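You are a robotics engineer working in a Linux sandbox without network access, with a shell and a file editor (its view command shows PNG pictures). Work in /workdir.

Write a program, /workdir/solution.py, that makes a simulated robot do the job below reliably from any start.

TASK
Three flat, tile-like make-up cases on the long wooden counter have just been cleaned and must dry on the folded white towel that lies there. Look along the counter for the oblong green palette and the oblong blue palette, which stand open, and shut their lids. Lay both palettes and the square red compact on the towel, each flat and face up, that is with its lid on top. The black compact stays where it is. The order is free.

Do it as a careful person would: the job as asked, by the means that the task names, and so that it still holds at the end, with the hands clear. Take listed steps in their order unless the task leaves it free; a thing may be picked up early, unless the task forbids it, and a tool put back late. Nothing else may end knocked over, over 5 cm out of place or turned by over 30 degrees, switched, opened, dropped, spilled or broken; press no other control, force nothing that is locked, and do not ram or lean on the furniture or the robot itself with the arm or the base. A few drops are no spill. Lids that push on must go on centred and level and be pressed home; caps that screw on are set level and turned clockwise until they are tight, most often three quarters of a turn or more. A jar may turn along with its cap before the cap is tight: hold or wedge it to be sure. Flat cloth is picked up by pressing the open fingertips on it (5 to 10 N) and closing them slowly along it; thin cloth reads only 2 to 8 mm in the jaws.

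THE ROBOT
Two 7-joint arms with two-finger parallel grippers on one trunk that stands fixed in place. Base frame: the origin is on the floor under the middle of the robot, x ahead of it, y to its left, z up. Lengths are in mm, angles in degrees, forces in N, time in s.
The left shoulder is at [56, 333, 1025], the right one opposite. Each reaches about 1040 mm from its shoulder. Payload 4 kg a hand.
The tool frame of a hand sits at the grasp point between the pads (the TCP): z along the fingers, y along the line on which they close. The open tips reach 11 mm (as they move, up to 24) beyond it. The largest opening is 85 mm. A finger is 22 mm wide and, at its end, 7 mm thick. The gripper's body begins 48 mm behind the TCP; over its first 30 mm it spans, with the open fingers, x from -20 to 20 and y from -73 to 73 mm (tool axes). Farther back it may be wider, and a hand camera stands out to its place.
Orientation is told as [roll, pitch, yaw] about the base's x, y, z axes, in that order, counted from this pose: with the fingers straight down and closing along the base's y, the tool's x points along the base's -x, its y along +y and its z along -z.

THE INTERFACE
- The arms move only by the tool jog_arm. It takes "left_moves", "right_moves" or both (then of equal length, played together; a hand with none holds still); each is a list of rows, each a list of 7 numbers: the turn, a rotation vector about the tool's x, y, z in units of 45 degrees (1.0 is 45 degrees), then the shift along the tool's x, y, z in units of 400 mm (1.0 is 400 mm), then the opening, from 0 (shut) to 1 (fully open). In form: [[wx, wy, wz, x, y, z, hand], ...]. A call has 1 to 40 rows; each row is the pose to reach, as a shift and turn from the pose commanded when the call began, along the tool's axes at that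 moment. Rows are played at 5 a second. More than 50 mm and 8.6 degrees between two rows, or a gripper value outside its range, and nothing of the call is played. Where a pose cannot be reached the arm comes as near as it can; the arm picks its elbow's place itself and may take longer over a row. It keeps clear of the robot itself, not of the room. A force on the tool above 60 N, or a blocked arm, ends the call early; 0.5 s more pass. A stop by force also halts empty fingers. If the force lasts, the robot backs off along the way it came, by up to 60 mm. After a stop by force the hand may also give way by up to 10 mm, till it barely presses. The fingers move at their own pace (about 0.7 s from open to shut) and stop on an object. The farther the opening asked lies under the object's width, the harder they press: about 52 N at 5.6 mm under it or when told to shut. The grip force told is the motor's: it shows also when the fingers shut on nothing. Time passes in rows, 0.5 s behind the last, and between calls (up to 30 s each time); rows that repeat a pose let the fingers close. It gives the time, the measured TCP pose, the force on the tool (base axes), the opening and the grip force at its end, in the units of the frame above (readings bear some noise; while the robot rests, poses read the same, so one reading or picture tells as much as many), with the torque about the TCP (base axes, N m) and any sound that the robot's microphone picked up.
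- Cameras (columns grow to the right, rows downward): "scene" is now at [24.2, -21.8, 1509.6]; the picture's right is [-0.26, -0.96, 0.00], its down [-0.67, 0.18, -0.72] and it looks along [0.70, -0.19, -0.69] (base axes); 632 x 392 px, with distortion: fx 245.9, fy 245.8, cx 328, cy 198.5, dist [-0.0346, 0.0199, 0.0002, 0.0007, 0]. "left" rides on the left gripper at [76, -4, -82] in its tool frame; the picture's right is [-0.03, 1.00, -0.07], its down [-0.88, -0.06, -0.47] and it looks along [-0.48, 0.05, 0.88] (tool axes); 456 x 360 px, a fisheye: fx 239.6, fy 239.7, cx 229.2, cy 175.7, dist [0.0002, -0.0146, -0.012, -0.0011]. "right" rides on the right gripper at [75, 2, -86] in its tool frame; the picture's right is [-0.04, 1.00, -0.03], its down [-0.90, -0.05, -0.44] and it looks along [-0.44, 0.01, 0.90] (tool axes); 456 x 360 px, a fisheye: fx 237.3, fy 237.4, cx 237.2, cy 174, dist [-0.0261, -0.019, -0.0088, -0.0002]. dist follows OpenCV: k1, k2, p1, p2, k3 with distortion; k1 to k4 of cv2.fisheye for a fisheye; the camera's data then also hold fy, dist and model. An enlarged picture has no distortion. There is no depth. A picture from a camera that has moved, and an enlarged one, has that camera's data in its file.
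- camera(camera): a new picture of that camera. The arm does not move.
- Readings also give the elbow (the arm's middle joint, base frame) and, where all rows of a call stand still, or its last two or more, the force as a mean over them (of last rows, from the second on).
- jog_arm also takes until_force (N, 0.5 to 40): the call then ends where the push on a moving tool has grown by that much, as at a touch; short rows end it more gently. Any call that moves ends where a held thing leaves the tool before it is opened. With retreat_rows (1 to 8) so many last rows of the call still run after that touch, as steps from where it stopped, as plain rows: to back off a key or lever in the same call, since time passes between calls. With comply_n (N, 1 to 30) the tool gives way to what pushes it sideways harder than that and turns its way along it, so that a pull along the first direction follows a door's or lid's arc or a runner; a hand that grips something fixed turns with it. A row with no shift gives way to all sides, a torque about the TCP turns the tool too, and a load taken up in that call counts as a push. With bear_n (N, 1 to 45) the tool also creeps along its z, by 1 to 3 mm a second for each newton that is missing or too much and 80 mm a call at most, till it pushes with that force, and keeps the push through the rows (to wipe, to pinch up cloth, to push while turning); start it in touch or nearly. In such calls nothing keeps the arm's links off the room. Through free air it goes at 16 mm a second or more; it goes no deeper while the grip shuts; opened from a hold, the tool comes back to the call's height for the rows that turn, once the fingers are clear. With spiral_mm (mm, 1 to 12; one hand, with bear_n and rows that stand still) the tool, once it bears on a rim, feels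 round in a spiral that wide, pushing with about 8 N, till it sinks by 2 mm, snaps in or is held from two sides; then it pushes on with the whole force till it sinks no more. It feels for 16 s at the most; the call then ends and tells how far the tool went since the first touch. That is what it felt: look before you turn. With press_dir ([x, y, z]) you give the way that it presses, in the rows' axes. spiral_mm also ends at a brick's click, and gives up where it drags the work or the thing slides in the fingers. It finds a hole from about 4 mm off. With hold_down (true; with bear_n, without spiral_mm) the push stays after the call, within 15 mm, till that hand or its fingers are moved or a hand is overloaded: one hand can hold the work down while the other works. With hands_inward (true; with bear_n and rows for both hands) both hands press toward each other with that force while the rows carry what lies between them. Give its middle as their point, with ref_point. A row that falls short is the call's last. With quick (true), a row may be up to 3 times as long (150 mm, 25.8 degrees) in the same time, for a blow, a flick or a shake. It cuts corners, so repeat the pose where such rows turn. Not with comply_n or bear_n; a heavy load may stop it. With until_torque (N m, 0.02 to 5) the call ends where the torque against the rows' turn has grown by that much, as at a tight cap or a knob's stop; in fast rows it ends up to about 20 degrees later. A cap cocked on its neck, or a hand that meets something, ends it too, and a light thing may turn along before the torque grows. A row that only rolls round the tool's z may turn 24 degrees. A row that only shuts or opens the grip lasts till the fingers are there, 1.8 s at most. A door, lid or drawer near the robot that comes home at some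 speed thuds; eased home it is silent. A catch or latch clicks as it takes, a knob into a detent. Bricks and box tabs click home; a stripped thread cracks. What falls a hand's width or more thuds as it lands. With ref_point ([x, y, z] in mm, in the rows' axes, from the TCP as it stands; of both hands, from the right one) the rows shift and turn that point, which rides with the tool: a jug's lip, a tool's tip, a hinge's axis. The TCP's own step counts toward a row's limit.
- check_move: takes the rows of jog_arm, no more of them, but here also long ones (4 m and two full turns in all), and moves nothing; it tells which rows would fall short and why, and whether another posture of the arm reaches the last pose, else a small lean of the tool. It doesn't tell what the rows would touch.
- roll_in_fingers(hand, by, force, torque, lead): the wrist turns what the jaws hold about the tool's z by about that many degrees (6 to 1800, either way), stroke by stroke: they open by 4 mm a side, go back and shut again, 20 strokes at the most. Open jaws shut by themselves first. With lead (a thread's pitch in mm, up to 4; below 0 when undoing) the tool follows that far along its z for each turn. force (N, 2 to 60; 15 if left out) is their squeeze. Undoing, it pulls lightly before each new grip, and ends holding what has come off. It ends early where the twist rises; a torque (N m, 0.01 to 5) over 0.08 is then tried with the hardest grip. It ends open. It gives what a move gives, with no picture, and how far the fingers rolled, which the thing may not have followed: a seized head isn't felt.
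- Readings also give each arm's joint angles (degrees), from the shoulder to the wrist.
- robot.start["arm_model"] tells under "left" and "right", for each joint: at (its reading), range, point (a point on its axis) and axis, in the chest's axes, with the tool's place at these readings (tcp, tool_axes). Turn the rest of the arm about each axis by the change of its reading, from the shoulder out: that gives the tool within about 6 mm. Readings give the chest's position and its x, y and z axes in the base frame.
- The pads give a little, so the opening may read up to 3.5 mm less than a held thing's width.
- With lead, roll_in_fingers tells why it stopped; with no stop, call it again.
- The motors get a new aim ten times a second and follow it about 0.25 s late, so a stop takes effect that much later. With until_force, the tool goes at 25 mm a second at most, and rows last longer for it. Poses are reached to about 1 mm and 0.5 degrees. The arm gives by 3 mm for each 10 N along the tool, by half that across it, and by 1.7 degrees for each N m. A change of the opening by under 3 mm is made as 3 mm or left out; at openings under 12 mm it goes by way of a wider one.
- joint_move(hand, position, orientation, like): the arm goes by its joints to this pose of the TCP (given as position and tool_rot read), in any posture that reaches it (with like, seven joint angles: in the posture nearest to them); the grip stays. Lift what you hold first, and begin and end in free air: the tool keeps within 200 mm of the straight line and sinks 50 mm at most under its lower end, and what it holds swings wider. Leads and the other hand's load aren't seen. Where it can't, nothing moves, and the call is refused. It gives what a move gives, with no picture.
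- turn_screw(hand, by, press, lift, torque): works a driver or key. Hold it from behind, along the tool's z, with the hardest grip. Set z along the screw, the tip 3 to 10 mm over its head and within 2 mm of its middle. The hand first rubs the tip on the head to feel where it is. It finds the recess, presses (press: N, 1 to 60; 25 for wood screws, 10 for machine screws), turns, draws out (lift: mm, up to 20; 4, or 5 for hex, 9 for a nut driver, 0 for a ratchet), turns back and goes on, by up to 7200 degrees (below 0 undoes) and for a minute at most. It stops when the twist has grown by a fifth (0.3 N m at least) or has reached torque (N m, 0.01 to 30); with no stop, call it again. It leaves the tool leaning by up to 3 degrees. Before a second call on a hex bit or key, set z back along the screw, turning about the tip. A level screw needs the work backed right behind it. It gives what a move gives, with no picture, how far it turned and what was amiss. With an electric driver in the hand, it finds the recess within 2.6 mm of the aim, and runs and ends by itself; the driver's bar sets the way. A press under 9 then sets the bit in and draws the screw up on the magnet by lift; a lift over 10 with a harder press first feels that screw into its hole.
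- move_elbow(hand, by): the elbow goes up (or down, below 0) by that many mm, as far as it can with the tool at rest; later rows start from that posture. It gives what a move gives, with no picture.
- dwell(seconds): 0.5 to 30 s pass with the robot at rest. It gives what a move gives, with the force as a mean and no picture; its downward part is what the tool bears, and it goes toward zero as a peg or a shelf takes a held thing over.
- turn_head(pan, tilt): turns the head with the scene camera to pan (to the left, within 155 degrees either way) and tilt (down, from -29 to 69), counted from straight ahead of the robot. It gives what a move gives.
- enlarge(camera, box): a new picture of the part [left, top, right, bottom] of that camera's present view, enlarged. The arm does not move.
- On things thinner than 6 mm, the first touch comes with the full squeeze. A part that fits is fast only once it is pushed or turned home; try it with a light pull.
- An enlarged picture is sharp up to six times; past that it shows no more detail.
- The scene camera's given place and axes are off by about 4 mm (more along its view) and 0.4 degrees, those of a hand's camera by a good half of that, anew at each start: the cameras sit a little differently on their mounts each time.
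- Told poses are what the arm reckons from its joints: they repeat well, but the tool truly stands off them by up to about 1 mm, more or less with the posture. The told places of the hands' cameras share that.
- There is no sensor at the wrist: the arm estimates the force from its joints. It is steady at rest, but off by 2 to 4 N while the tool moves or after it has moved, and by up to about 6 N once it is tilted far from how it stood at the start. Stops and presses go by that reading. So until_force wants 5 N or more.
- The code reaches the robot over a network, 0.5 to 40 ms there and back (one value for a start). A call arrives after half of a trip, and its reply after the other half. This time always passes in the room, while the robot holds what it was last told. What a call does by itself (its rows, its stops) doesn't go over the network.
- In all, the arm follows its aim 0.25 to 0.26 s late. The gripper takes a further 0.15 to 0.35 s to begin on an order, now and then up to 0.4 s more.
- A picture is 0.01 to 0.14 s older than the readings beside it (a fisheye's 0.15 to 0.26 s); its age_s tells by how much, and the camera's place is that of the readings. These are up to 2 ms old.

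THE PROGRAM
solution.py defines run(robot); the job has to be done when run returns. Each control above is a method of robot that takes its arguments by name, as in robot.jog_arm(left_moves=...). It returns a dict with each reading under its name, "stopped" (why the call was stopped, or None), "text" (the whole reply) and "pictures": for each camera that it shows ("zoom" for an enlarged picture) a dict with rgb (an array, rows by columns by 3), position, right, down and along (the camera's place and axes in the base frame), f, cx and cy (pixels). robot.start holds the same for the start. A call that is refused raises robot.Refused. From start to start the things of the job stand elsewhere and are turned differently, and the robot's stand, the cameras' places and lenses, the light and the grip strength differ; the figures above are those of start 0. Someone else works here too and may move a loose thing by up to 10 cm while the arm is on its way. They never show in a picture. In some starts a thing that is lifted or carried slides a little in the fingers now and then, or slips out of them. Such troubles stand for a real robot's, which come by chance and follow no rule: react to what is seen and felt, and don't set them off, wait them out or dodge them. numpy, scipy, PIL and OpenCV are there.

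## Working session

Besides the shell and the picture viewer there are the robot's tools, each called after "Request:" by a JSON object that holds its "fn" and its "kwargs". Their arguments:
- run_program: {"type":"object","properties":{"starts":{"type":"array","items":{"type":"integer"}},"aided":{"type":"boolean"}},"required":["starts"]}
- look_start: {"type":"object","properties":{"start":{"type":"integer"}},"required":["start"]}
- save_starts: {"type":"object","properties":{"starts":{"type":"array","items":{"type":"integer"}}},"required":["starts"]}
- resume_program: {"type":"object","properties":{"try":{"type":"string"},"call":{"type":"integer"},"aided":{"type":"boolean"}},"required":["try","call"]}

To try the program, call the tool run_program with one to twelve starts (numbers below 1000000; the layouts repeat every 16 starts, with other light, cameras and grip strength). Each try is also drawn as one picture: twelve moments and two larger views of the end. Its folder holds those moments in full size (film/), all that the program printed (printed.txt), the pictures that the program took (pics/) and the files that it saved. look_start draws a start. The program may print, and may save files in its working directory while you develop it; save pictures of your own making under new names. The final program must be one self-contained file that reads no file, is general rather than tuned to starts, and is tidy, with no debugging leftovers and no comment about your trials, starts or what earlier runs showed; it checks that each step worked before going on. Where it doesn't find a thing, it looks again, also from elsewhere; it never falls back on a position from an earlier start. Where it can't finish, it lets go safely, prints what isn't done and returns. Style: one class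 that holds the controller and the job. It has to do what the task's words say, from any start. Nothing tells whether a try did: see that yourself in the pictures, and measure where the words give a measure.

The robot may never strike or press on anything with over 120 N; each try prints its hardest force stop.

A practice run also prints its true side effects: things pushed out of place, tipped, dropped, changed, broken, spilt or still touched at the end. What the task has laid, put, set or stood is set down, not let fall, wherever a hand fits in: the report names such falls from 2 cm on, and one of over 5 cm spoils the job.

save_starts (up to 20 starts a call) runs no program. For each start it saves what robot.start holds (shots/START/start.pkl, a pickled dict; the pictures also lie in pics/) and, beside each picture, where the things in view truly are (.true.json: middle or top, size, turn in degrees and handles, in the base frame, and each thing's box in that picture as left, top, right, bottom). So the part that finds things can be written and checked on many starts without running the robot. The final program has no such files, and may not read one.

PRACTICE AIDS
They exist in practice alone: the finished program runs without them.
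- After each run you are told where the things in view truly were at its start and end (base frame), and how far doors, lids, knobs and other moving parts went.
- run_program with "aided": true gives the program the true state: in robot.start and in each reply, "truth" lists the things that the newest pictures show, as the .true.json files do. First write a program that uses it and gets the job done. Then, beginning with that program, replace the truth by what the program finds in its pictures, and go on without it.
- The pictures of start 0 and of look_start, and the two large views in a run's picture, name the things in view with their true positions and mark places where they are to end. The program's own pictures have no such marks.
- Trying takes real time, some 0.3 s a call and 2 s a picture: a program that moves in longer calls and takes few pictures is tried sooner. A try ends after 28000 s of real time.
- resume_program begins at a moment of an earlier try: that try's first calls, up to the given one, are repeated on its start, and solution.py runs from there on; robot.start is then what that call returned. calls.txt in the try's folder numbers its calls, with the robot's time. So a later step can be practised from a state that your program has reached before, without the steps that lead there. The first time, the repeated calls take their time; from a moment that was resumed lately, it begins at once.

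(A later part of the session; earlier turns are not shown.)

```bash
cd /workdir && sed -n 1,420p dev/p3_job.py
```

```text
# ------------------------------------------------------ controller and job

class CaseJob:
    """Drives the robot through the job. A step that fails raises RuntimeError and is tried anew."""

    def __init__(self, robot):
        self.robot = robot
        self.readings = dict(robot.start)
        self.arms = {hand: arm_of(robot.start, hand) for hand in SIDES}
        self.openings = dict.fromkeys(SIDES, FULL_OPENING)
        self.mount_errors = {}
        self.hand = None        # the hand at work; the other one is parked
        self.clicked = False

        self.level = None       # height of the counter
        self.edge = None        # its front edge
        self.towel = None
        self.cases = {}
        self.latched = {RED}
        self.done = set()
        self.doubted = None     # the case that a close look last failed to confirm
        self.overview = []
        self.unmapped = []      # views that the map of other things doesn't hold yet
        self.voxels = self.seen_free = self.seen_blocked = self.room = None

    # ---- moving

    @property
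    def arm(self):
        return self.arms[self.hand]

    @property
    def pose(self):
        return tool_pose(self.readings, self.hand)

    @property
    def gap(self):
        """The measured opening of the hand at work."""
        return self.readings[self.hand + "_opening"]

    def call(self, control, **arguments):
        reply = getattr(self.robot, control)(**arguments)
        self.readings.update(reply)
        self.clicked |= "click" in str(reply.get("heard"))
        return reply

    def jog(self, poses, step=45.0, rest=0, **guard):
        """Move through some poses by step mm a row and rest for some rows; says why it stopped early."""
        origin = self.pose
        path = [pose for start, end in zip([origin] + poses, poses)
                for pose in between(self.arm, start, end, step)]
        path += path[-1:] * rest
        for first in range(0, len(path), 40):
            position, axes = self.pose
            rows = [np.r_[Rotation.from_matrix(axes.T @ pose.axes).as_rotvec() / np.radians(45),
                          (pose.position - position) @ axes / 400,
                          self.openings[self.hand] / FULL_OPENING].tolist() for pose in path[first:first + 40]]
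            stopped = self.call("jog_arm", **{self.hand + "_moves": rows}, **guard)["stopped"]
            if stopped:
                return stopped
        return None

    def move(self, poses, step=45.0, rest=0, **guard):
        """Like jog, but the hand has to arrive."""
        stopped = self.jog(poses, step, rest, **guard)
        if stopped or np.linalg.norm(self.pose.position - poses[-1].position) > 10:
            raise RuntimeError(f"the hand did not arrive ({stopped or 'out of reach'})")

    def feel(self, goal, force=6.0, step=4.0):
        """Move gently toward a pose; says whether something firm was in the way."""
        for _ in range(5):
            if not self.jog([goal], step, until_force=force):
                return False
            touch = self.pose.position
            if not self.jog([goal], 1.5, until_force=force):
                return False
            if np.linalg.norm(self.pose.position - touch) < 2.5:
                break
        return True

    def grip(self, opening):
        self.openings[self.hand] = float(np.clip(opening, 0, FULL_OPENING))
        self.jog([self.pose], rest=3)

    def travel(self, goal):
        """Bring the empty hand to a pose, high above everything on the counter."""
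        def aloft(pose):
            return within_reach(self.arm, raised(pose, max(self.level + HOVER_HEIGHT - pose.position[2], 0)))

        angles = self.readings[self.hand + "_joint angles"]
        if angles[5] < 0 or max(abs(angles[2]), abs(angles[4])) > 110:
            self.jog([aloft(self.pose)])
            self.unwind(self.hand)
        way = between(self.arm, aloft(self.pose), aloft(goal), 40)
        self.move([aloft(self.pose)] + [within_reach(self.arm, pose) for pose in way] + [goal])
        self.move([goal])

    def unwind(self, hand):
        """Park a hand by its joints, in the elbow-up posture that the plans rely on."""
        self.call("joint_move", hand=hand, position=self.parking_place(hand).tolist(),
                  orientation=[0, 0, 180], like=[-55, 5, 0, 90, 0, 85, 55])

    def park(self):
        """Take the hand at work back beside the robot, out of the head camera's view."""
        if self.hand:
            self.travel(Pose(self.parking_place(self.hand), hand_axes(0)))
            self.hand = None

    def parking_place(self, hand):
        return self.arms[hand].shoulder + [220, 310 * SIDES[hand], 95]

    def work_at(self, place):
        """Set the nearer hand to work."""
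        border = np.clip(self.towel.y, -100, 100) - 100 * SIDES.get(self.hand, 0) * (inset(self.towel, place) > 0)
        hand = "left" if place[1] > border else "right"
        if hand != self.hand:
            self.park()
            self.hand = hand

    def let_go(self):
        """Set down what the hand holds, if anything, and draw the hand back."""
        if self.hand is None:
            return
        if self.openings[self.hand] == 0:
            self.grip(0)
            if self.gap > 30:
                self.feel(raised(self.pose, self.level - tip_height(self.pose, self.gap)))
            self.grip(self.gap + 14)
        if self.pose.position[2] < self.level + HOVER_HEIGHT - STAND_OFF:
            self.jog([within_reach(self.arm, backed_off(self.pose, STAND_OFF))], step=15)

    # ---- looking

    def enlarge(self, camera, middle, half):
        size = self.robot.start["pictures"][camera]["rgb"].shape[1::-1]
        low = np.clip(np.subtract(middle, half), 0, np.subtract(size, 40))
        box = np.r_[low, np.clip(np.add(middle, half), low + 30, np.subtract(size, 1))]
        return make_view(self.call("enlarge", camera=camera, box=box.round().tolist())["pictures"]["zoom"])

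    def head_view(self, place, radius):
        """Turn the head to a place and take a picture of its surroundings."""
        lens = self.robot.start["pictures"]["scene"]
        sight = place - lens["position"]
        self.call("turn_head", pan=float(bearing(sight)), tilt=float(min(acos(unit(sight)[2]) - 90, 69)))
        half = lens["f"] * radius / np.linalg.norm(sight)
        view = self.enlarge("scene", [lens["cx"], lens["cy"]], [1.6 * half, half])
        solids = []
        for hand, arm in self.arms.items():
            tool = tool_pose(self.readings, hand)
            joints = [arm.shoulder, self.readings[hand + "_elbow"], backed_off(tool, arm.hand).position,
                      tool.position]
            solids += [(np.linspace(start, end, 8)[:, None] + 62 * CORNERS).reshape(-1, 3)
                       for start, end in zip(joints, joints[1:])]
        return view._replace(hidden=cover(view, solids))

    def hand_picture(self, place, radius):
        lens, at_start = self.robot.start["pictures"][self.hand], tool_pose(self.robot.start, self.hand)
        in_tool = (place - self.pose.position) @ self.pose.axes
        sight = (at_start.position + at_start.axes @ in_tool - lens["position"]) @ camera_axes(lens)
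        middle = [lens["cx"], lens["cy"]] + lens["f"] * np.arccos(unit(sight)[2]) * unit(sight[:2])
        return self.enlarge(self.hand, middle, lens["f"] * np.arctan2(radius, np.linalg.norm(sight)))

    def hand_view(self, place, radius):
        """A picture of the surroundings of a place, from the camera of the hand at work."""
        view = self.hand_picture(place, radius)
        view = view._replace(origin=view.origin + self.pose.axes @ self.mount_errors[self.hand])
        fingers = cover(view, hand_solids(self.pose, self.gap)[:-2])
        return view._replace(hidden=ndimage.maximum_filter(fingers, int(view.f / 30) | 1))

    def measure_counter(self):
        """Find each hand camera's true place and, with them, the counter's height and front edge."""
        self.level = self.arms["left"].shoulder[2] + 70 - HOVER_HEIGHT
        levels, edge_points = [], []
        for hand, ahead in (("left", 460), ("right", 460), ("left", 400), ("left", 500)):
            if levels and len(self.mount_errors) == len(SIDES):
                break
            self.park()
            self.hand = hand
            near, far = (Pose(self.arm.shoulder + [x, 60 * SIDES[hand], 70], hand_axes(0, 32))
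                         for x in (ahead, ahead + 100))
            fingers, views = [], []
            for pose in (near, far):
                self.travel(pose)
                fingers.append(self.hand_picture(self.pose.position, 65))
            self.mount_errors[hand] = mount_error(fingers, self.pose, self.gap)
            for pose in (far, near):
                self.travel(pose)
                views.append(self.hand_view(far.position + [80, 0, -250], 220))
            level, match = plane_height(*views, far.position[2] - np.arange(110.0, 400))
            self.travel(far._replace(axes=hand_axes(0)))
            points, clearness = front_edge(self.hand_view(far.position - 250 * UP, 220), level)
            if match > 0.3 and clearness > 0.2:
                levels.append(level)
                edge_points += points
                self.unmapped += views
        if not levels:
            raise RuntimeError("the counter was not found")
        self.level, self.edge = np.mean(levels), np.polyfit(*np.transpose(edge_points)[::-1], 1)[::-1]

    def beyond_edge(self, points):
        return points[..., 0] - self.edge[0] - self.edge[1] * points[..., 1]

    def on_counter(self, y):
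        """The middle of the counter's working strip."""
        return np.array([self.edge[0] + self.edge[1] * y + 170, y, self.level])

    def places_in(self, view, z):
        """For each pixel the place at height z that it shows, NaN outside the working strip."""
        places = on_plane(view, pixel_grid(view), z)
        places[(np.abs(self.beyond_edge(places) - 190) > 230) | (np.abs(places[..., 1]) > 1000)] = np.nan
        return places

    def ground(self, points):
        """The height on which a case would lie at some places."""
        return self.level + (self.towel.height - 2) * (inset(self.towel, points) > 0)

    def survey(self):
        """Look along the whole counter with the head camera, and find the towel."""
        self.park()
        self.overview = [self.head_view(self.on_counter(y), 200) for y in (-220, 220, 660, -660)]
        for view in self.overview:
            for x, y, _ in colour_spots(view, TOWEL, self.places_in(view, self.level + SIZES[TOWEL][2]), 1):
                if self.find_towel((self.towel or rough_thing(TOWEL, [0, 0, self.level]))._replace(x=x, y=y)):
                    return
        raise RuntimeError("the towel was not found")

    def find_towel(self, rough):
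        view = self.head_view(foot(rough) + rough.height / 2 * UP, 250)
        rating, towel = fit_towel(view, rough, measure=self.towel is None)
        if rating > 0.45:
            self.towel = towel
        return rating > 0.45

    def sightings(self, name, views):
        """Rough poses in which some views may show a case, the most credible first."""
        fits = []
        for view in views:
            low, high = (self.places_in(view, self.level + z + 15) for z in (0, self.towel.height))
            places = np.where(inset(self.towel, high)[..., None] > 0, high, low)
            fits += [fit_case(view, rough_thing(name, [*spot[:2], self.ground(spot)]))
                     for spot in colour_spots(view, name, places, 2)]
        found = []
        for rating, case in sorted(fits, reverse=True):
            if rating > 0.15 and all(apart(case, other) > 70 for other in found):
                found.append(case)
        return found[:3]

    def hover(self, place):
        self.work_at(place)
        self.openings[self.hand] = FULL_OPENING
        self.travel(hover_pose(self.arm, place, self.level))

    def places_to_look(self, name, last):
        """Rough poses of a case: as it was last seen, then from ever wider searches."""
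        if last:
            yield last
            yield from self.sightings(name, [self.hand_view(foot(last), 300)])
        else:
            yield from self.sightings(name, self.overview)
        self.survey()
        yield from self.sightings(name, self.overview)
        for y in range(750, -751, -300):
            self.hover(self.on_counter(y))
            yield from self.sightings(name, [self.hand_view(self.on_counter(y), 280)])

    def inspect(self, case):
        """Measure a case from right above its rough pose: (rating, case, view)."""
        for _ in range(3):
            rough = case._replace(z=self.ground(foot(case)))
            self.hover(foot(rough))
            view = self.hand_view(foot(rough), 130)
            rating, case = fit_case(view, rough)
            if rating < 0.25 or (apart(case, rough) < 45 and case.z == self.ground(foot(case))):
                break
        return rating, case if case.lid else turned_to_tab(view, case), view

    def find(self, name):
        """Look for a case until a fit convinces, or else settle for the best one."""
        last, fair = self.cases.pop(name, None), []
        for rough in self.places_to_look(name, last):
            rating, case, view = self.inspect(rough)
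            if rating > (0.55 if last and apart(case, last) < 130 else 0.75):
                break
            if rating > 0.55:
                fair.append((rating, case))
        else:
            if not fair:
                raise RuntimeError("it was not found")
            _, case, view = self.inspect(max(fair)[1])
        self.unmapped.append(view)
        self.cases[name] = case
        return case

    def confirm(self, case):
        """Measure a case once more from close by, as it may have been moved meanwhile."""
        view = self.hand_view(foot(case) + 15 * UP, 95)
        colour = likeness(view, case.name)
        rating, seen = track_case(view, colour, edge_image(view, colour), case, doubt=3)
        if rating > 0.5 and apart(seen, case) < 8 and abs(seen.yaw - case.yaw) < 8:
            return seen._replace(length=case.length, width=case.width)
        if self.doubted and apart(self.doubted, case) < 5:
            return case     # found there again from above, so it is this view that is poor
        self.doubted = case
        raise RuntimeError("it is not where it was")

    def map_clutter(self):
        """Update the map of other things: whatever stands where no view has shown bare wood."""
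        if self.voxels is None:
            self.voxels = grid(np.arange(300, 1100, 10), np.arange(-1000, 1000, 10),
                               self.level + np.arange(8, 200, 10))
            self.seen_free, self.seen_blocked = np.zeros((2, *self.voxels.shape[:3]), bool)
            self.unmapped += self.overview
        for view in self.unmapped:
            wood = ndimage.maximum_filter(ndimage.minimum_filter(ndimage.median_filter(bare_wood(view), 3), 13), 9)
            known = silhouette(view, self.obstacles(), 14)
            labels = sample(np.select([view.hidden, wood, known], [0, 1, 0], 2),
                            project(view, self.voxels), outside=0, order=0)
            self.seen_free |= labels == 1
            self.seen_blocked |= labels == 2
        self.unmapped = []
        filled = self.seen_blocked & ~self.seen_free & (self.beyond_edge(self.voxels) > 20)
        self.room = 10 * ndimage.distance_transform_edt(~np.logical_and.accumulate(filled, axis=2))

    # ---- planning

    def obstacles(self, but=()):
        return [box for thing in (self.towel, *self.cases.values()) if thing.name not in but
                for box in boxes(thing)]

    def crowding_at(self, points, but, wanted=12):
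        """The cost of some points' nearness to all things but those named."""
        nearest = min((box_distance(box, points).min() for box in self.obstacles(but)), default=wanted)
        cells = (points.reshape(-1, 3) - self.voxels[0, 0, 0]).T / 10
        room = ndimage.map_coordinates(self.room, cells, order=1, mode="nearest").min()
        return crowding(nearest, wanted) + crowding(room, 25)

    def hand_cost(self, pose, opening, *but):
        """The cost of a pose of the hand: 0 if it is easy to reach and clear of all but the things named."""
        return strain(self.arm, pose) + self.crowding_at(hand_solids(pose, opening), but)

    def approach_costs(self, pose, opening, *but):
        return (self.hand_cost(backed_off(pose, distance), opening, *but) for distance in (0, STAND_OFF))

    def plan_push(self, case):
        def costs(hold):
            return (self.hand_cost(hold(case._replace(lid=lid)), 0, case.name) for lid in (case.lid + 25, 0))

        return cheapest([(lean / 3, partial(push_pose, turn=turn, lean=lean))
                         for turn, lean in product((0, 180), (0, 15, 30))], costs)

    def plan_grasp(self, case, with_spot=False):
        """Plan a grip on a shut case; with_spot, one with which a good spot on the towel is in reach."""
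        def costs(hold):
            yield from self.approach_costs(hold(case), grasp_opening(case), case.name)
            yield max(self.plan_spot(case, hold)[0] - 60, 0) if with_spot else 0

        # The pads go beside the tab, or on the sides that have none; else on the tab itself.
        grips = [(25, turn, [0, -TAB_LENGTH / 2, 0]) for turn in (0, 180)]
        if case.name == RED:
            grips += [(0, turn, [0, 0, 0]) for turn in (90, 270)]
        else:
            grips += [(3 + x * cos(turn) / 8, turn, [x, 0, 0]) for turn, x in product((0, 180), (-24, 24))]
        return cheapest([(cost + extra, partial(grasp_pose, turn=turn, lean=lean, offset=offset))
                         for cost, turn, offset in grips for extra, lean in ((0, 22), (15, 32), (30, 8))], costs)

    def plan_slide(self, holds, lids):
        """Plan where to slide a case, so that there is room to shut it and to pick it up.

        holds are (cost, hold, the case once it is held); lids are (cost, lid angle to end at).
        """
        def costs(option):
            hold, start, end = option
            yield crowding(self.beyond_edge(box_points(boxes(end)[0])).min(), 25)
            yield self.crowding_at(box_points(boxes(end)[0], SURFACE), [end.name], wanted=25)
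            yield from self.approach_costs(hold(end), PINCH_OPENING, end.name)
            for case in stages(start, end, 5)[:-1]:
                points = np.vstack([box_points(box, SURFACE) for box in boxes(case)])
                yield (self.crowding_at(points, [case.name]) + self.hand_cost(hold(case), 10, case.name)) / 2
            yield self.plan_push(end)[0] if end.lid else 0
            yield self.plan_grasp(end._replace(lid=0))[0]

        steps = (-150, -110, -75, -45, -20, 0, 20, 45, 75, 110, 150)
        slides = [(0.25 * np.hypot(x, y) + 0.25 * abs(turn), [x, y, 0], turn)
                  for x, y, turn in product(steps, steps, range(-80, 81, 20))]
        return cheapest([(cost + effort + extra, (hold, start, shifted(start, shift, turn)._replace(lid=lid)))
                         for cost, hold, start in sorted(holds, key=lambda entry: entry[0])[:3]
                         for effort, shift, turn in slides for extra, lid in lids], costs)

    def plan_swing(self, case):
        holds = []
        for side, lean in product((-1, 1), (0, 18, 36)):
            options = [(lean / 6 + abs(offset) / 4 + angle / 2,
                        (partial(pinch_pose, side=side, lean=lean, offset=offset), straightened(case, angle)))
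                       for offset, angle in product((-32, 0, 32), (0, 12, 24))]
            cost, option = cheapest(
                options, lambda option: self.approach_costs(option[0](option[1]), PINCH_OPENING, case.name))
            holds.append((cost, *option))
        return self.plan_slide(holds, ((0, 48), (12, 56), (30, 64)))

    def plan_drag(self, case):
        holds = [partial(drag_pose, turn=turn, lean=lean) for turn, lean in product(range(0, 360, 90), (0, 25))]
        return self.plan_slide([(sum(self.approach_costs(hold(case), PINCH_OPENING, case.name)), hold, case)
                                for hold in holds], ((0, 0),))

    def plan_spot(self, case, hold):
        """Plan a free spot on the towel for a held case: at the hand's end of it, or in the middle."""
        def costs(spot):
            points = box_points(boxes(spot)[0], SURFACE)
            margin = inset(towel, points).min()
            gap = min((-inset(other, points).max() for other in others), default=np.inf)
            yield 4 * crowding(margin, 45) + 4 * crowding(gap, 40) + 1e4 * (min(margin, gap) < 10)
            yield self.hand_cost(raised(hold(spot), 35), grasp_opening(case), TOWEL, case.name)

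        towel, side = self.towel, SIDES[self.hand]
        others = [other for other in self.cases.values() if other.name != case.name]
        more_to_bring = any(side * (other.y - towel.y) > 0 and not self.lies_on_towel(other) for other in others)
        options = []
        for along, across in product(np.linspace(-0.36, 0.36, 19), np.linspace(-0.3, 0.3, 11)):
```

```bash
cd /workdir && sed -n 420,900p dev/p3_job.py; cat dev/p4_dev.py; cat dev/build.sh dev/lg.sh
```

```text
        for along, across in product(np.linspace(-0.36, 0.36, 19), np.linspace(-0.3, 0.3, 11)):
            x, y, z = foot(towel) + about_z(towel.yaw % 180) @ [side * along * towel.length, across * towel.width,
                                                                towel.height - 2]
            detour = min(np.hypot((along - lane) * towel.length, across * towel.width) / 2 + 20 * spare
                         for lane, spare in ((0, not more_to_bring), (0.28, more_to_bring)))
            options += [(detour + abs(wrap(turn, 180)) / 3, case._replace(x=x, y=y, z=z, yaw=towel.yaw + 90 + turn))
                        for turn in range(0, 360, 30)]
        return cheapest(options, costs)

    # ---- handling

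    def swing_lid(self, case, hold, start, end):
        """Pinch the open lid and swing it half way down, sliding the case to where it has room."""
        self.openings[self.hand] = PINCH_OPENING
        self.travel(backed_off(hold(start), STAND_OFF))
        start = straightened(self.confirm(case), case.lid - start.lid)
        end = start._replace(x=end.x, y=end.y, yaw=end.yaw, lid=end.lid)
        self.move([backed_off(hold(start), PINCH_DEPTH + 16)])
        if self.feel(hold(start)):
            raise RuntimeError("the fingers met something on their way to the lid")
        self.grip(0)
        if not 1.5 < self.gap < 2 * LID_THICKNESS:
            raise RuntimeError("the fingers missed the lid")
        count = int(max(apart(start, end) / 8, abs(start.yaw - end.yaw) / 3, abs(start.lid - end.lid) / 3)) + 1
        self.cases[case.name] = end
        self.move([hold(stage) for stage in stages(start, end, count)])
        self.let_go()
        return end

    def touch_lid(self, case, pose):
        """Lower the shut fingers onto a lid that is down; returns the height at which they meet it."""
        touched = self.feel(raised(pose, -14), force=7, step=3)
        rise = self.pose.position[2] - pose.position[2]
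        if not touched or not -8 < rise < 12:
            raise RuntimeError("the fingers did not come to rest on the lid")
        return rise

    def press(self, forces):
        """Press down ever harder until a catch clicks."""
        for force in forces:
            if not self.clicked:
                self.jog([self.pose], rest=8, bear_n=force, press_dir=(-UP @ self.pose.axes).tolist())
        self.jog([raised(self.pose, 50)], step=15)

    def push_lid(self, case):
        """Push a half open lid down along its arc."""
        hold = self.plan_push(case)[1]
        self.openings[self.hand] = 0
        self.travel(raised(hold(case._replace(lid=case.lid + 25)), 40))
        case = self.confirm(case)
        arc = [hold(case._replace(lid=lid)) for lid in np.linspace(case.lid + 25, 12, int(case.lid / 5) + 2)]
        self.clicked = False
        self.move(arc[:1], step=12)
        self.jog(arc, until_force=20)
        case = self.cases[case.name] = case._replace(lid=0)
        self.touch_lid(case, hold(case))
        self.press([15, 28])
        if self.clicked:
            self.latched.add(case.name)

    def latch_lid(self, case):
        """Feel whether a lid that looks shut stands proud at one edge, and press it home there."""
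        hold = self.plan_push(case)[1]
        self.openings[self.hand] = 0
        self.travel(raised(hold(case), 70))
        case = self.confirm(case)
        self.clicked = False
        back, front = (hold(case, inward=inward) for inward in (case.width - 2 * FINGER_THICKNESS, 0))
        rises = []
        for pose in (back, front, back):
            self.move([raised(self.pose, 10), raised(pose, 14)], step=15)
            rises.append(self.touch_lid(case, pose))
            if len(rises) == 2 and rises[1] > rises[0] - 1.2:
                break
        proud = abs(rises[1] - rises[0])
        self.press([15, 30, 45] if proud > 1 else [15])
        if self.clicked or proud < 1.8:
            self.latched.add(case.name)

    def drag(self, case, hold, end):
        """Slide a shut case under two fingertips to where it can be picked up."""
        self.openings[self.hand] = PINCH_OPENING
        self.travel(backed_off(hold(case), STAND_OFF))
        case = self.confirm(case)
        self.move([raised(hold(case), 10)], step=15)
        if not self.feel(raised(hold(case), -9), step=2):
            raise RuntimeError("the fingers missed it")
        press = self.pose.position[2] - hold(case).position[2] - 6
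        self.cases[case.name] = end
        self.move([raised(hold(stage), press) for stage in (case, *stages(case, end, 8))], step=8)
        self.let_go()

    def pick_up(self, case, hold):
        """Take a shut case by its sides; returns it and the hand's pose for any place of it."""
        opening = self.openings[self.hand] = grasp_opening(case)
        self.travel(backed_off(hold(case), STAND_OFF))
        case = self.confirm(case)._replace(length=case.length, width=case.width)
        # The fingertips swing out as they close, so they start that much above the ground.
        swing = tip_reach(case.width - 3) - tip_reach(opening)
        above = backed_off(hold(case), swing)
        lift = tip_height(above, opening) - case.z
        self.move([raised(above, 22 - lift)], step=15)
        touched = self.feel(raised(above, -lift - (10 if case.z < self.level + 10 else 3)), step=3)
        ground = tip_height(self.pose, opening) - case.z if touched else -2
        if ground > 7:
            raise RuntimeError("the fingers came down on something")
        if touched and case.z == self.level:
            self.level += ground
            self.towel = self.towel._replace(z=self.level)
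        self.move([raised(above, ground + 1.5)])
        self.grip(0)
        if not case.width - 7 < self.gap < case.width + TAB_LENGTH + 5:
            raise RuntimeError("the fingers missed it")
        return case, lambda spot: raised(backed_off(hold(spot), swing), 1.5)

    def carry(self, case, hold, spot):
        """Carry a held case to just above a spot on the towel, as low as the way allows."""
        def costs(height):
            start, end = (other._replace(z=spot.z + height) for other in (case, spot))
            return (self.crowding_at(np.vstack([*hand_solids(pose, self.gap), pose.position + reach]),
                                     [TOWEL, case.name]) for pose in between(self.arm, hold(start), hold(end), 40))

        reach = SURFACE * [70, 70, 22]
        height = cheapest([(height, height) for height in range(35, 130, 30)], costs)[1]
        start, end = (within_reach(self.arm, hold(other._replace(z=spot.z + height))) for other in (case, spot))
        way = [within_reach(self.arm, pose) for pose in between(self.arm, start, end, 20)]
        self.cases[case.name] = case
        try:
            self.move([start] + way + [raised(hold(spot), 25)], step=22)
            if self.gap < case.width - 10:
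                raise RuntimeError("it slipped out of the fingers")
        except RuntimeError:
            self.cases[case.name] = case._replace(x=self.pose.position[0], y=self.pose.position[1])
            self.latched.discard(case.name)
            raise

    def lay_on_towel(self, case, grasp):
        case, hold = self.pick_up(case, grasp)
        for _ in range(3):
            towel, spot = self.towel, self.plan_spot(case, hold)[1]
            self.carry(case, hold, spot)
            case = self.cases[case.name] = spot
            self.find_towel(towel)
            if apart(towel, self.towel) < 12 and abs(wrap(towel.yaw - self.towel.yaw, 180)) < 5:
                self.towel = towel
                break
        self.jog([raised(hold(spot), -2)], step=4, until_force=8)
        self.grip(grasp_opening(case) - 8)
        self.move([backed_off(self.pose, STAND_OFF)], step=12)

    # ---- the job

    def lies_on_towel(self, case):
        return inset(self.towel, box_points(boxes(case)[0])).min() > 8

    def advance(self, name, tolerance):
        """Look at a case and take its next step, unless that costs more than tolerance; says if it did."""
        self.done.discard(name)
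        case = self.find(name)
        if case.lid:
            self.latched.discard(name)
        elif name in self.latched and self.lies_on_towel(case):
            self.done.add(name)
            return False
        self.map_clutter()
        if case.lid > 70:
            cost, plan = self.plan_swing(case)
            if cost < tolerance:
                self.push_lid(self.swing_lid(case, *plan))
        elif name not in self.latched:
            cost = self.plan_push(case)[0]
            if cost < tolerance:
                (self.push_lid if case.lid else self.latch_lid)(case)
        else:
            cost, hold = self.plan_grasp(case, with_spot=True)
            drag_cost, plan = self.plan_drag(case) if cost > 80 else (np.inf, None)
            if drag_cost + 40 < min(cost, tolerance):
                cost = drag_cost
                self.drag(case, plan[0], plan[2])
            elif cost < tolerance:
                self.lay_on_towel(case, hold)
        return cost < tolerance

    def attempt(self, name, step):
        """Take a step for a case; says whether it did anything or has to be tried again."""
        try:
            return bool(step(name))
        except (RuntimeError, self.robot.Refused) as setback:
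            print(f"{name}: {setback}")
            self.let_go()
            return name in self.cases

    def work(self):
        for hand in SIDES:
            self.unwind(hand)
        self.measure_counter()
        self.survey()
        for name in reversed(CASES):
            self.attempt(name, self.find)
        # A case that is hemmed in waits for a later round, when its neighbours are gone.
        for tolerance in (120, 250, 500, 500, 500):
            busy = False
            for name in CASES:
                for _ in range(7):
                    if not self.attempt(name, partial(self.advance, tolerance=tolerance)):
                        break
                    busy = True
            if not busy and len(self.done) == len(CASES):
                return
            self.park()
            self.find_towel(self.towel)

    def run(self):
        try:
            self.work()
            self.park()
        except (RuntimeError, self.robot.Refused) as setback:
            print(f"Stopped: {setback}")
            self.let_go()
        for name in CASES:
            if name not in self.done:
                print(f"Not done: the {name} does not lie shut on the towel.")


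def run(robot):
    CaseJob(robot).run()


# ===================== development wrapper (not part of the final file)
import pickle as _pk, time as _time, traceback as _tb
_REC = []
_J = {}
def truth_things(T):
    out={}
    for o in T or []:
        if o['name']=='folded bath towel' and 'corners' in o:
            c=np.array(o['corners']); e=[c[1]-c[0],c[2]-c[1]]; e.sort(key=lambda v:-np.linalg.norm(v[:2]))
            h=2*(o['top_z']-o['centre'][2])-1
            out[TOWEL]=Thing(TOWEL,*o['centre'][:2],o['top_z']-h,bearing(e[0])%180,np.linalg.norm(e[0][:2]),np.linalg.norm(e[1][:2]),h,0)
    bases=[o for o in T or [] if o['name'] in('eye shadow palette','powder compact')]
    for n in CASES:
        lid=[o for o in T or [] if o['name'].startswith(n.split()[0]) and 'pivot' in o]
        bs=[b for b in bases if (b['name']=='powder compact')==(n==RED)]
        if not bs: continue
        if lid:
            b=min(bs,key=lambda b:np.linalg.norm(np.subtract(b['centre'],lid[0]['pivot'])))
            if np.linalg.norm(np.subtract(b['centre'],lid[0]['pivot']))>42: continue
        elif n==RED: b=bs[0]
        else: continue
        out[n]=Thing(n,*b['centre'][:2],b['foot_top_z'][0],b.get('yaw',0),*b['size'],lid[0]['now'] if lid else 0)
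    return out
def _err(c):
    t=truth_things(_J.get('truth')).get(c.name)
    if t is None: return _s(c)
    m=180 if c.name==TOWEL else 360 if c.lid>0 and t.lid>5 else (90 if c.name==RED else 180)
    return '%s err(%.1f %.1f %.1f y%.1f W%.1f l%.1f/%.0f)'%(c.name[:3],c.x-t.x,c.y-t.y,c.z-t.z,wrap(c.yaw-t.yaw,m),c.width-t.width,c.lid-t.lid,t.lid)+(' L%.1f top%.1f'%(c.length-t.length,c.height+c.z-t.height-t.z) if c.name==TOWEL else '')
def _s(v):
    if isinstance(v,Thing): return '%s(%.0f %.0f %.0f y%.0f W%.1f l%.0f)'%(v.name[:3],v.x,v.y,v.z,v.yaw,v.width,v.lid)
    if isinstance(v,partial): return v.func.__name__+str(list(v.keywords.values()))
    if isinstance(v,Pose): return str(np.round(v.position,1))
    if isinstance(v,View): return 'view'
    if isinstance(v,(tuple,list)): return '['+' '.join(_s(x) for x in v[:4])+']'
    if isinstance(v,np.ndarray): return str(np.round(v,1))
    if isinstance(v,float): return '%.2f'%v
    if callable(v): return 'fn'
    return str(v)[:70]
def _log(*a):
    _J['log'].write('%6.1f #%d p%d %s\n'%(_J['job'].readings['clock'],_J['n'],len(_REC)-1,' '.join(str(x) for x in a))); _J['log'].flush()
def _trace(name):
    f=getattr(CaseJob,name)
    def g(self,*a,**k):
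        plan=name.startswith('plan')
        if plan and _J.get('inplan'): return f(self,*a,**k)
        _J['inplan']=plan; t=_time.process_time(); _J['quiet']=name=='sightings'
        try: r=f(self,*a,**k)
        except RuntimeError as e: _log('!!',name,e); raise
        finally: _J['inplan']=_J['quiet']=False
        _log(name,_s(a[0]) if a and not plan else '','->',('['+' '.join(_err(c) for c in r)+']') if name=='sightings' else _err(r) if name in('find','confirm') else _s(r),'(%.1fs)'%(_time.process_time()-t) if plan or name=='sightings' else '')
        if name=='find' and not r.lid:
            t=truth_things(_J.get('truth')).get(r.name)
            if t and abs(wrap(t.yaw-r.yaw))>20: _log('!! TAB wrong',t.yaw,r.yaw)
        return r
    setattr(CaseJob,name,g)
for _n in 'sightings find confirm plan_swing plan_push plan_grasp plan_drag plan_spot feel swing_lid push_lid latch_lid touch_lid drag pick_up carry lay_on_towel'.split(): _trace(_n)
_call=CaseJob.call
def _call2(self,control,**k):
    r=_call(self,control,**k); _J['n']+=1
    if control=='enlarge':
        _J['truth']=r.get('truth'); p=dict(r['pictures']['zoom']); p['rgb']=cv2.imencode('.png',p['rgb'])[1]
        _REC.append(dict(cam=k['camera'],pic=p,truth=r.get('truth'),fits=[],st={a:b for a,b in self.readings.items() if a not in('pictures','truth','text','arm_model')}))
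    elif control=='jog_arm':
        h=self.hand
        _log('  jog',h[0],len(k[h+'_moves']),k.get('until_force','bear%s'%k['bear_n'] if 'bear_n' in k else ''),r[h+'_position'],r[h+'_tool_rot'],'F',r[h+'_ft_force'],'w',r[h+'_opening'],'q',[round(q) for q in r[h+'_joint angles']],('STOP '+r['stopped'][:90]) if r['stopped'] else '',r.get('heard') or '')
    return r
CaseJob.call=_call2
def _wrapfit(name):
    f=globals()[name]
    def g(view,*a,**k):
        if _J.get('infit'): return f(view,*a,**k)
        _J['infit']=True
        try: r=f(view,*a,**k)
        finally: _J['infit']=False
        if not _J.get('quiet'):
            if name in('fit_case','track_case','fit_towel'):
                _log(name,'%.2f'%r[0],_err(r[1]))
                _REC[-1]['fits'].append((name,tuple([x for x in a if isinstance(x,Thing)][0]),r[0],tuple(r[1]))); _REC[-1]['origin']=view.origin; _REC[-1]['hidden']=np.packbits(view.hidden)
            else: _log(name,_s(r))
        return r
    globals()[name]=g
for _n in 'fit_case track_case fit_towel mount_error plane_height front_edge'.split(): _wrapfit(_n)
def run(robot):
    _REC.clear(); job=CaseJob(robot); _J.update(job=job,n=0,log=open('log.txt','w'),truth=None)
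    try: job.run()
    except Exception: print(_tb.format_exc()[-900:])
    finally:
        _pk.dump(dict(pics=_REC,room=None if job.room is None else (job.room==0).sum(2).astype(np.uint8),level=job.level,edge=job.edge,mount=job.mount_errors),open('data.pkl','wb'))
        print('clock',job.readings['clock'],'calls',_J['n'],'pics',len(_REC))
#!/bin/bash
cd /workdir
if [ "$1" = final ]; then cat dev/p1_geometry.py dev/p2_vision.py dev/p3_job.py > solution.py; else cat dev/p1_geometry.py dev/p2_vision.py dev/p3_job.py dev/p4_dev.py > solution.py; fi
python3 -c "import solution" && wc -l solution.py
#!/bin/bash
# lg.sh run from to
awk -v a=$2 -v b=$3 '{n=substr($2,2)+0; if(n>=a&&n<=b) print}' /workdir/runs/$1/log.txt | sed 's/stopped in row/row/; s/ (left hand)//; s/ (right hand)//; s/, / /g; s/the force on the tool changed.*asked/FORCE/; s/; the comm[a-z ]*//; s/   */ /g' | cut -c1-${4:-190}
```

```bash
cd /workdir && cat runs/011_start8/printed.txt; ls runs/011_start8; grep -n "red\|!!" runs/011_start8/log.txt | cut -c1-170
```

```text
blue palette: it is not where it was
clock 327.4 calls 191 pics 43
calls.txt
data.pkl
film
film.png
log.txt
pics
printed.txt
solution.py
32:  60.1 #46 p14 sightings red compact -> [red err(-68.9 47.3 83.9 y-0.8 W-10.7 l0.0/0) red err(2.9 7.1 0.5 y-0.6 W-2.5 l0.0/0) red err(314.8 833.8 0.5 y0.2 W-5.0 l25.4/
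35:  68.5 #49 p15 fit_case 0.78 red err(-1.8 -0.9 0.5 y-0.7 W-3.8 l21.8/-0)
38:  71.2 #52 p16 fit_case 0.84 red err(2.2 0.1 0.5 y-0.7 W-0.4 l0.0/-0)
39:  71.2 #52 p16 find red compact -> red err(2.2 0.1 0.5 y-0.7 W-0.4 l0.0/-0) 
121: 178.1 #108 p27 !! confirm it is not where it was
122: 178.1 #108 p27 !! push_lid it is not where it was
189: 265.5 #157 p35 fit_case 0.87 red err(2.5 0.1 0.7 y-0.4 W-0.3 l0.0/-0)
190: 265.5 #157 p35 find red compact -> red err(2.5 0.1 0.7 y-0.4 W-0.3 l0.0/-0) 
194: 273.0 #160 p36 track_case 0.98 red err(1.8 -0.6 0.7 y-0.9 W0.2 l0.0/-0)
195: 273.0 #160 p36 confirm red(602 -357 834 y293 W71.7 l0) -> red err(1.8 -0.6 0.7 y-0.9 W-0.3 l0.0/-0) 
202: 281.0 #165 p36 pick_up red(602 -357 834 y293 W71.7 l0) -> [red(601 -358 834 y292 W71.7 l0) fn] 
203: 281.0 #165 p36 plan_spot  -> [1.05 red(654 -197 917 y178 W71.7 l0)] (0.0s)
205: 287.0 #166 p36 carry red(601 -358 834 y292 W71.7 l0) -> None 
210: 293.5 #171 p37 lay_on_towel red(602 -357 834 y293 W71.7 l0) -> None 
213: 296.0 #174 p38 fit_case 0.99 red err(1.8 0.4 -0.4 y0.3 W-0.6 l0.0/-0)
214: 296.0 #174 p38 find red compact -> red err(1.8 0.4 -0.4 y0.3 W-0.6 l0.0/-0) 
230: 322.2 #189 p42 fit_case 0.97 red err(1.8 0.8 -0.4 y0.5 W-0.5 l0.0/-0)
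231: 322.2 #189 p42 find red compact -> red err(1.8 0.8 -0.4 y0.5 W-0.5 l0.0/-0) 
```

```bash
cd /workdir && cat dev/lib.py dev/show.py dev/bad.py dev/calib.py dev/ed.py; python3 dev/calib.py 011; python3 dev/bad.py 011
```

```text
import pickle,sys,glob,time,os
exec(open('/workdir/dev/p1_geometry.py').read()+open('/workdir/dev/p2_vision.py').read()+open('/workdir/dev/p3_job.py').read())
_d=open('/workdir/dev/p4_dev.py').read(); _J={}
exec(_d[_d.index('def truth_things'):_d.index('def _log')])
def load(run): return pickle.load(open(f'/workdir/runs/{run}/data.pkl','rb'))
def view_of(p):
    pic=dict(p['pic']); pic['rgb']=cv2.imdecode(pic['rgb'],1); v=make_view(pic)
    if 'origin' in p: v=v._replace(origin=p['origin'],hidden=np.unpackbits(p['hidden'])[:v.hidden.size].reshape(v.hidden.shape)>0)
    return v
def err(c,p): _J['truth']=p['truth']; return _err(c)
def draw(view,things,im=None,col=(255,255,0)):
    if im is None:
        im=np.clip(255*(view.rgb/280)**0.75,0,255).astype(np.uint8).copy()
        im[view.hidden]=im[view.hidden]//2+np.array([0,40,0],np.uint8)
    for t in things:
        for b in boxes(t):
            p=project(view,box_points(b))
            for i in range(8):
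                for k in(1,2,4):
                    if not i&k: cv2.line(im,tuple((np.clip(p[i],-3000,3000)*8).astype(int).tolist()),tuple((np.clip(p[i|k],-3000,3000)*8).astype(int).tolist()),col,1,cv2.LINE_AA,3)
    return im
def sheet(ims,cols,path='/workdir/v/a.png'):
    H=max(i.shape[0] for i in ims);W=max(i.shape[1] for i in ims)
    o=np.zeros((-(-len(ims)//cols)*H,min(cols,len(ims))*W,3),np.uint8)
    for k,i in enumerate(ims): o[k//cols*H:k//cols*H+i.shape[0],k%cols*W:k%cols*W+i.shape[1]]=i if i.ndim==3 else (np.nan_to_num(i.astype(float),nan=.15)*255).clip(0,255).astype(np.uint8)[...,None]
    cv2.imwrite(path,o[:,:,::-1])
def fake_job(run,seed=None):
    import types
    d=load(run); job=CaseJob(types.SimpleNamespace(start=pickle.load(open('/workdir/shots/0/start.pkl','rb')))); T={}
    for p in [p for p in d['pics'] if p['cam']=='scene'][:4]: T.update(truth_things(p['truth']))
    job.towel=T.pop(TOWEL); job.cases=T; job.level=T[GREEN].z; job.edge=d['edge']
    job.voxels=grid(np.arange(300,1100,10),np.arange(-1000,1000,10),job.level+np.arange(8,200,10))
    job.room=10*ndimage.distance_transform_edt(np.arange(20)>=d['room'][...,None]); job.hand='left'
    return job
exec(open('/workdir/dev/lib.py').read())
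ims=[]
for a in sys.argv[1:]:
    if 'start' in a: d=load(a); continue
    p=d['pics'][int(a.rstrip('r'))]; v=view_of(p)
    ims.append(draw(v,[] if a.endswith('r') else [Thing(*f[3]) for f in p['fits']]))
sheet(ims,3 if ims[0].shape[1]<500 else 2)
exec(open('/workdir/dev/lib.py').read())
ims=[]; R={}
for run in sorted(os.path.basename(r) for a in sys.argv[1:] for r in glob.glob('/workdir/runs/'+a+'*')):
    d=load(run); last=None
    for i,p in enumerate(d['pics']):
        for kind,g,r,c in p['fits']:
            c=Thing(*c); t=truth_things(p['truth']).get(c.name)
            if kind=='fit_towel':
                if i<9: print(run,'%.2f'%r,err(c,p),np.round(d['edge'],2))
                continue
            if t is None or apart(t,Thing(*g))>120: R.setdefault('false',[]).append(r); continue
            m=360 if t.lid>10 else (90 if c.name==RED else 180)
            bad=apart(c,t)>3.5 or abs(wrap(c.yaw-t.yaw,m))>3 or abs(c.lid-t.lid)>5
            R.setdefault((kind,bad),[]).append(r)
            if (bad or r<.55) and last!=(c.name,kind,round(c.x/20)) and sum(x[0]==run for x in ims)<4:
                last=(c.name,kind,round(c.x/20)); print('   ',len(ims),run,i,kind,'%.2f'%r,err(c,p)); v=view_of(p)
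                ims.append((run,cv2.resize(draw(v,[c]),(330,330),interpolation=cv2.INTER_AREA)))
for k,v in R.items(): print(k,len(v),np.round(np.percentile(v,[0,10,50,100]),2))
if ims: sheet([x[1] for x in ims[:16]],4)
exec(open('/workdir/dev/lib.py').read())
from scipy.optimize import least_squares
np.set_printoptions(suppress=True,precision=1)
for run in sorted(os.path.basename(r) for a in sys.argv[1:] for r in glob.glob('/workdir/runs/'+a+'*')):
    d=load(run)
    for hand in ['left']:
        obs=[]
        for p in d['pics']:
            if p['cam']!=hand: continue
            for kind,g,r,c in p['fits']:
                c=Thing(*c); t=truth_things(p['truth']).get(c.name)
                if t is None or r<.9 or apart(c,t)>8 or abs(c.lid-t.lid)>4 or t.z>d['level']+30: continue
                v=view_of({k:x for k,x in p.items() if k!='origin'}); t=t._replace(yaw=c.yaw+wrap(t.yaw-c.yaw,90),height=c.height)
                pts=lambda th:np.vstack([box_points(b) for b in boxes(th)])
                obs.append((v._replace(rgb=None,hidden=None),tool_pose(p['st'],hand),pts(t),project(v._replace(origin=p['origin']),pts(c))))
        def res(x):
            return np.concatenate([((project(v._replace(origin=v.origin+T.axes@x[:3],axes=T.axes@Rotation.from_rotvec(np.radians(x[3:6])).as_matrix()@T.axes.T@v.axes,f=v.f*(1+x[6]/100)),P)-q)/pixels_per_mm(v,P[0])).ravel() for v,T,P,q in obs])
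        s=least_squares(res,np.zeros(7))
        print(run,len(obs),'t',s.x[:3],'pads',d['mount'][hand],'diff',d['mount'][hand]-s.x[:3],'rot',np.round(s.x[3:6],2).tolist(),'f%% %.1f rms %.2f'%(s.x[6],np.sqrt(np.mean(s.fun**2))))
def sub(path,*pairs):
    path='/workdir/dev/'+path; s=open(path).read()
    for a,b in zip(pairs[::2],pairs[1::2]):
        assert s.count(a)==1,(s.count(a),a)
        s=s.replace(a,b)
    open(path,'w').write(s)
def redef(path,name,text):
    """replace a def (function or method) by text"""
    import re
    path='/workdir/dev/'+path; L=open(path).read().split('\n')
    idx=[i for i,l in enumerate(L) if re.match(r'( {4})?def %s\('%name,l)]; assert len(idx)==1,(name,idx)
    i=idx[0]; ind=len(L[i])-len(L[i].lstrip()); j=i+1
    while j<len(L) and (not L[j].strip() or len(L[j])-len(L[j].lstrip())>ind): j+=1
    k=j
    while not L[k-1].strip(): k-=1
    L[i:(k if text else j)]=text.strip('\n').split('\n') if text else []
    open(path,'w').write('\n'.join(L))
011_start0 19 t [-2.  -1.2 -1.4] pads [-1.4 -1.   4.2] diff [0.6 0.2 5.7] rot [0.27, 0.69, -0.03] f% 1.5 rms 0.94
011_start1 8 t [-0.4 -2.4  2.3] pads [-1.3 -2.   3.4] diff [-1.   0.4  1.1] rot [0.17, -0.19, -0.63] f% -0.9 rms 0.59
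011_start11 13 t [-0.5 -0.9  1.1] pads [-1.3 -0.7  2.9] diff [-0.8  0.2  1.8] rot [0.07, -0.21, -0.08] f% 0.3 rms 1.22
011_start12 15 t [ 4.4 -1.7  1.2] pads [ 1.9 -1.7  0.8] diff [-2.5  0.  -0.4] rot [-0.07, -0.74, 0.16] f% -1.3 rms 0.93
011_start8 9 t [ 2.3 -0.6 -0.2] pads [ 1.3 -0.6 -1.3] diff [-1.  -0.  -1.1] rot [-0.13, -0.3, -0.04] f% -1.6 rms 0.74
011_start9 13 t [-0.4  0.2  3.6] pads [-1.5 -0.2  3.8] diff [-1.2 -0.3  0.2] rot [0.15, -0.53, -0.1] f% -0.6 rms 0.78
    0 011_start0 22 track_case 0.00 gre err(-1.2 -1.3 -1.2 y-0.7 W0.5 l-3.9/4)
    1 011_start0 27 track_case 0.00 gre err(-1.4 -0.7 -1.2 y0.0 W0.8 l-3.9/4)
    2 011_start0 40 track_case 0.30 blu err(-0.6 -1.8 -0.1 y-0.2 W0.6 l0.0/-0)
    3 011_start1 16 fit_case 0.78 blu err(2.4 -5.4 -2.3 y-0.6 W-4.3 l5.6/100)
    4 011_start11 19 track_case 1.00 gre err(3.9 1.9 1.4 y0.0 W-0.5 l-0.8/107)
    5 011_start11 28 fit_case 0.55 blu err(-23.2 33.3 -0.6 y179.9 W1.4 l55.6/47)
    6 011_start12 17 fit_case 0.68 gre err(0.0 -8.1 0.7 y-0.1 W-8.8 l12.8/106)
    7 011_start8 15 fit_case 0.78 red err(-1.8 -0.9 0.5 y-0.7 W-3.8 l21.8/-0)
    8 011_start8 26 fit_case 0.91 blu err(-2.6 0.9 0.8 y-180.0 W-1.1 l-76.9/89)
    9 011_start8 27 track_case 0.00 blu err(-0.5 2.5 0.8 y-179.5 W-3.1 l-77.8/89)
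    10 011_start9 22 track_case 0.00 gre err(0.0 -0.0 0.2 y-0.4 W0.2 l-3.7/4)
    11 011_start9 35 fit_case 0.99 blu err(1.6 -3.4 -0.3 y0.4 W-0.2 l0.0/-0)
('fit_case', np.False_) 96 [0.79 0.9  1.   1.  ]
('track_case', np.False_) 53 [0.   0.06 0.97 1.  ]
('fit_case', np.True_) 6 [0.55 0.62 0.78 0.99]
('track_case', np.True_) 2 [0.  0.1 0.5 1. ]
false 1 [0.38 0.38 0.38 0.38]
```

```bash
cd /workdir && dev/lg.sh 011_start8 155 176 230; sed -n 160,175p runs/011_start8/calls.txt | cut -c1-200
```

```text
 264.8 #155 p34 jog r 12 [492.7 -352.2 1058.5] [-0.1 20.0 177.6] F [-0.3 -0.2 0.1] w 85.1 q [-32 5 -32 103 4 52 -3] 
 265.5 #156 p34 jog r 1 [493.7 -352.2 1058.7] [-0.1 20.1 177.6] F [0.3 0.0 -0.4] w 85.1 q [-32 6 -32 103 4 52 -3] 
 265.5 #157 p35 fit_case 0.87 red err(2.5 0.1 0.7 y-0.4 W-0.3 l0.0/-0)
 265.5 #157 p35 find red compact -> red err(2.5 0.1 0.7 y-0.4 W-0.3 l0.0/-0) 
 265.5 #157 p35 plan_grasp -> [38.09 grasp_pose[180 22 [0 -2.5 0]]] (0.0s)
 272.3 #158 p35 jog r 26 [607.1 -378.9 894.0] [-0.4 21.9 -67.7] F [0.1 -0.6 -0.5] w 85.1 q [-35 59 -51 61 22 83 107] 
 273.0 #159 p35 jog r 1 [607.5 -378.0 895.6] [0.3 22.0 -67.4] F [-0.1 -0.4 -0.7] w 85.1 q [-35 59 -51 61 22 83 107] 
 273.0 #160 p36 track_case 0.98 red err(1.8 -0.6 0.7 y-0.9 W0.2 l0.0/-0)
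 273.0 #160 p36 confirm red(602 -357 834 y293 W71.7 l0) -> red err(1.8 -0.6 0.7 y-0.9 W-0.3 l0.0/-0) 
 274.3 #161 p36 jog r 3 [599.4 -362.3 869.3] [0.1 22.0 -67.5] F [0.0 0.5 -1.4] w 85.1 q [-35 59 -51 66 22 78 105] 
 276.9 #162 p36 jog r 11 6.0 [600.7 -363.3 847.8] [0.0 21.9 -68.0] F [-0.5 -0.1 0.1] w 85.1 q [-35 61 -50 67 23 75 105] STOP row 10: FORCE; the 
 278.2 #163 p36 jog r 7 6.0 [600.8 -363.3 847.7] [0.1 21.9 -68.0] F [-0.1 -0.1 -0.3] w 85.1 q [-35 61 -50 67 22 75 105] STOP row 4: FORCE; the 
 278.2 #163 p36 feel [ 600.4 -363.1 838.2] -> True 
 279.1 #164 p36 jog r 1 [600.3 -363.3 854.1] [-0.3 22.1 -68.1] F [0.4 -0.6 -1.0] w 85.1 q [-35 60 -50 67 22 76 105] 
 281.0 #165 p36 jog r 4 [600.1 -363.0 854.2] [-0.4 22.1 -68.1] F [0.0 -0.2 -1.2] w 77.2 q [-35 60 -50 67 22 76 105] 
 281.0 #165 p36 pick_up red(602 -357 834 y293 W71.7 l0) -> [red(601 -358 834 y292 W71.7 l0) fn] 
 281.0 #165 p36 plan_spot -> [1.05 red(654 -197 917 y178 W71.7 l0)] (0.0s)
 287.0 #166 p36 jog r 27 [648.5 -194.2 962.9] [0.0 22.1 178.7] F [-0.7 -0.8 -1.2] w 77.2 q [9 31 -12 86 19 44 -31] 
 287.0 #166 p36 carry red(601 -358 834 y292 W71.7 l0) -> None 
 288.0 #168 p37 fit_towel 0.99 tow err(-5.1 5.5 0.2 y-1.2 W-24.1 l0.0/0) L-7.2 top-3.4
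 290.2 #169 p37 jog r 7 8 [649.5 -194.0 936.9] [0.0 22.1 178.2] F [0.5 0.1 1.0] w 77.2 q [10 32 -11 88 20 40 -32] 
 292.0 #170 p37 jog r 4 [649.2 -194.1 936.4] [0.1 22.0 178.2] F [1.1 -0.3 -0.1] w 77.7 q [10 32 -11 88 20 40 -32] 
 293.5 #171 p37 jog r 5 [630.7 -193.9 982.1] [0.0 22.0 178.2] F [1.0 0.3 -1.4] w 77.7 q [9 28 -12 88 18 46 -31] 
 293.5 #171 p37 lay_on_towel red(602 -357 834 y293 W71.7 l0) -> None 
 295.3 #172 p37 jog r 6 [574.6 -214.2 1085.4] [0.1 20.3 -166.9] F [0.6 -0.6 -0.5] w 85.1 q [-2 16 -19 84 7 60 -5] 
 296.0 #173 p37 jog r 1 [575.5 -215.4 1084.9] [-0.1 19.8 -167.0] F [0.2 -0.5 -0.6] w 85.1 q [-2 17 -19 84 7 61 -5] 
 296.0 #174 p38 fit_case 0.99 red err(1.8 0.4 -0.4 y0.3 W-0.6 l0.0/-0)
 296.0 #174 p38 find red compact -> red err(1.8 0.4 -0.4 y0.3 W-0.6 l0.0/-0) 
 300.3 #175 p38 jog r 15 [284.5 -645.6 1120.4] [0.1 0.1 -179.9] F [-0.1 0.0 0.0] w 85.1 q [-50 10 6 82 -1 88 56] 
 301.0 #176 p38 jog r 1 [283.1 -643.3 1120.2] [0.2 0.1 -179.8] F [0.7 0.0 1.1] w 85.1 q [-50 9 6 82 -1 88 56] 
160 273.1 s enlarge
161 274.3 s jog_arm
162 276.9 s jog_arm
163 278.2 s jog_arm
164 279.1 s jog_arm
165 281.0 s jog_arm
166 287.0 s jog_arm
167 288.0 s turn_head
168 288.1 s enlarge
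169 290.2 s jog_arm
170 292.0 s jog_arm
171 293.5 s jog_arm
172 295.3 s jog_arm
173 296.0 s jog_arm
174 296.0 s enlarge
175 300.3 s jog_arm
```

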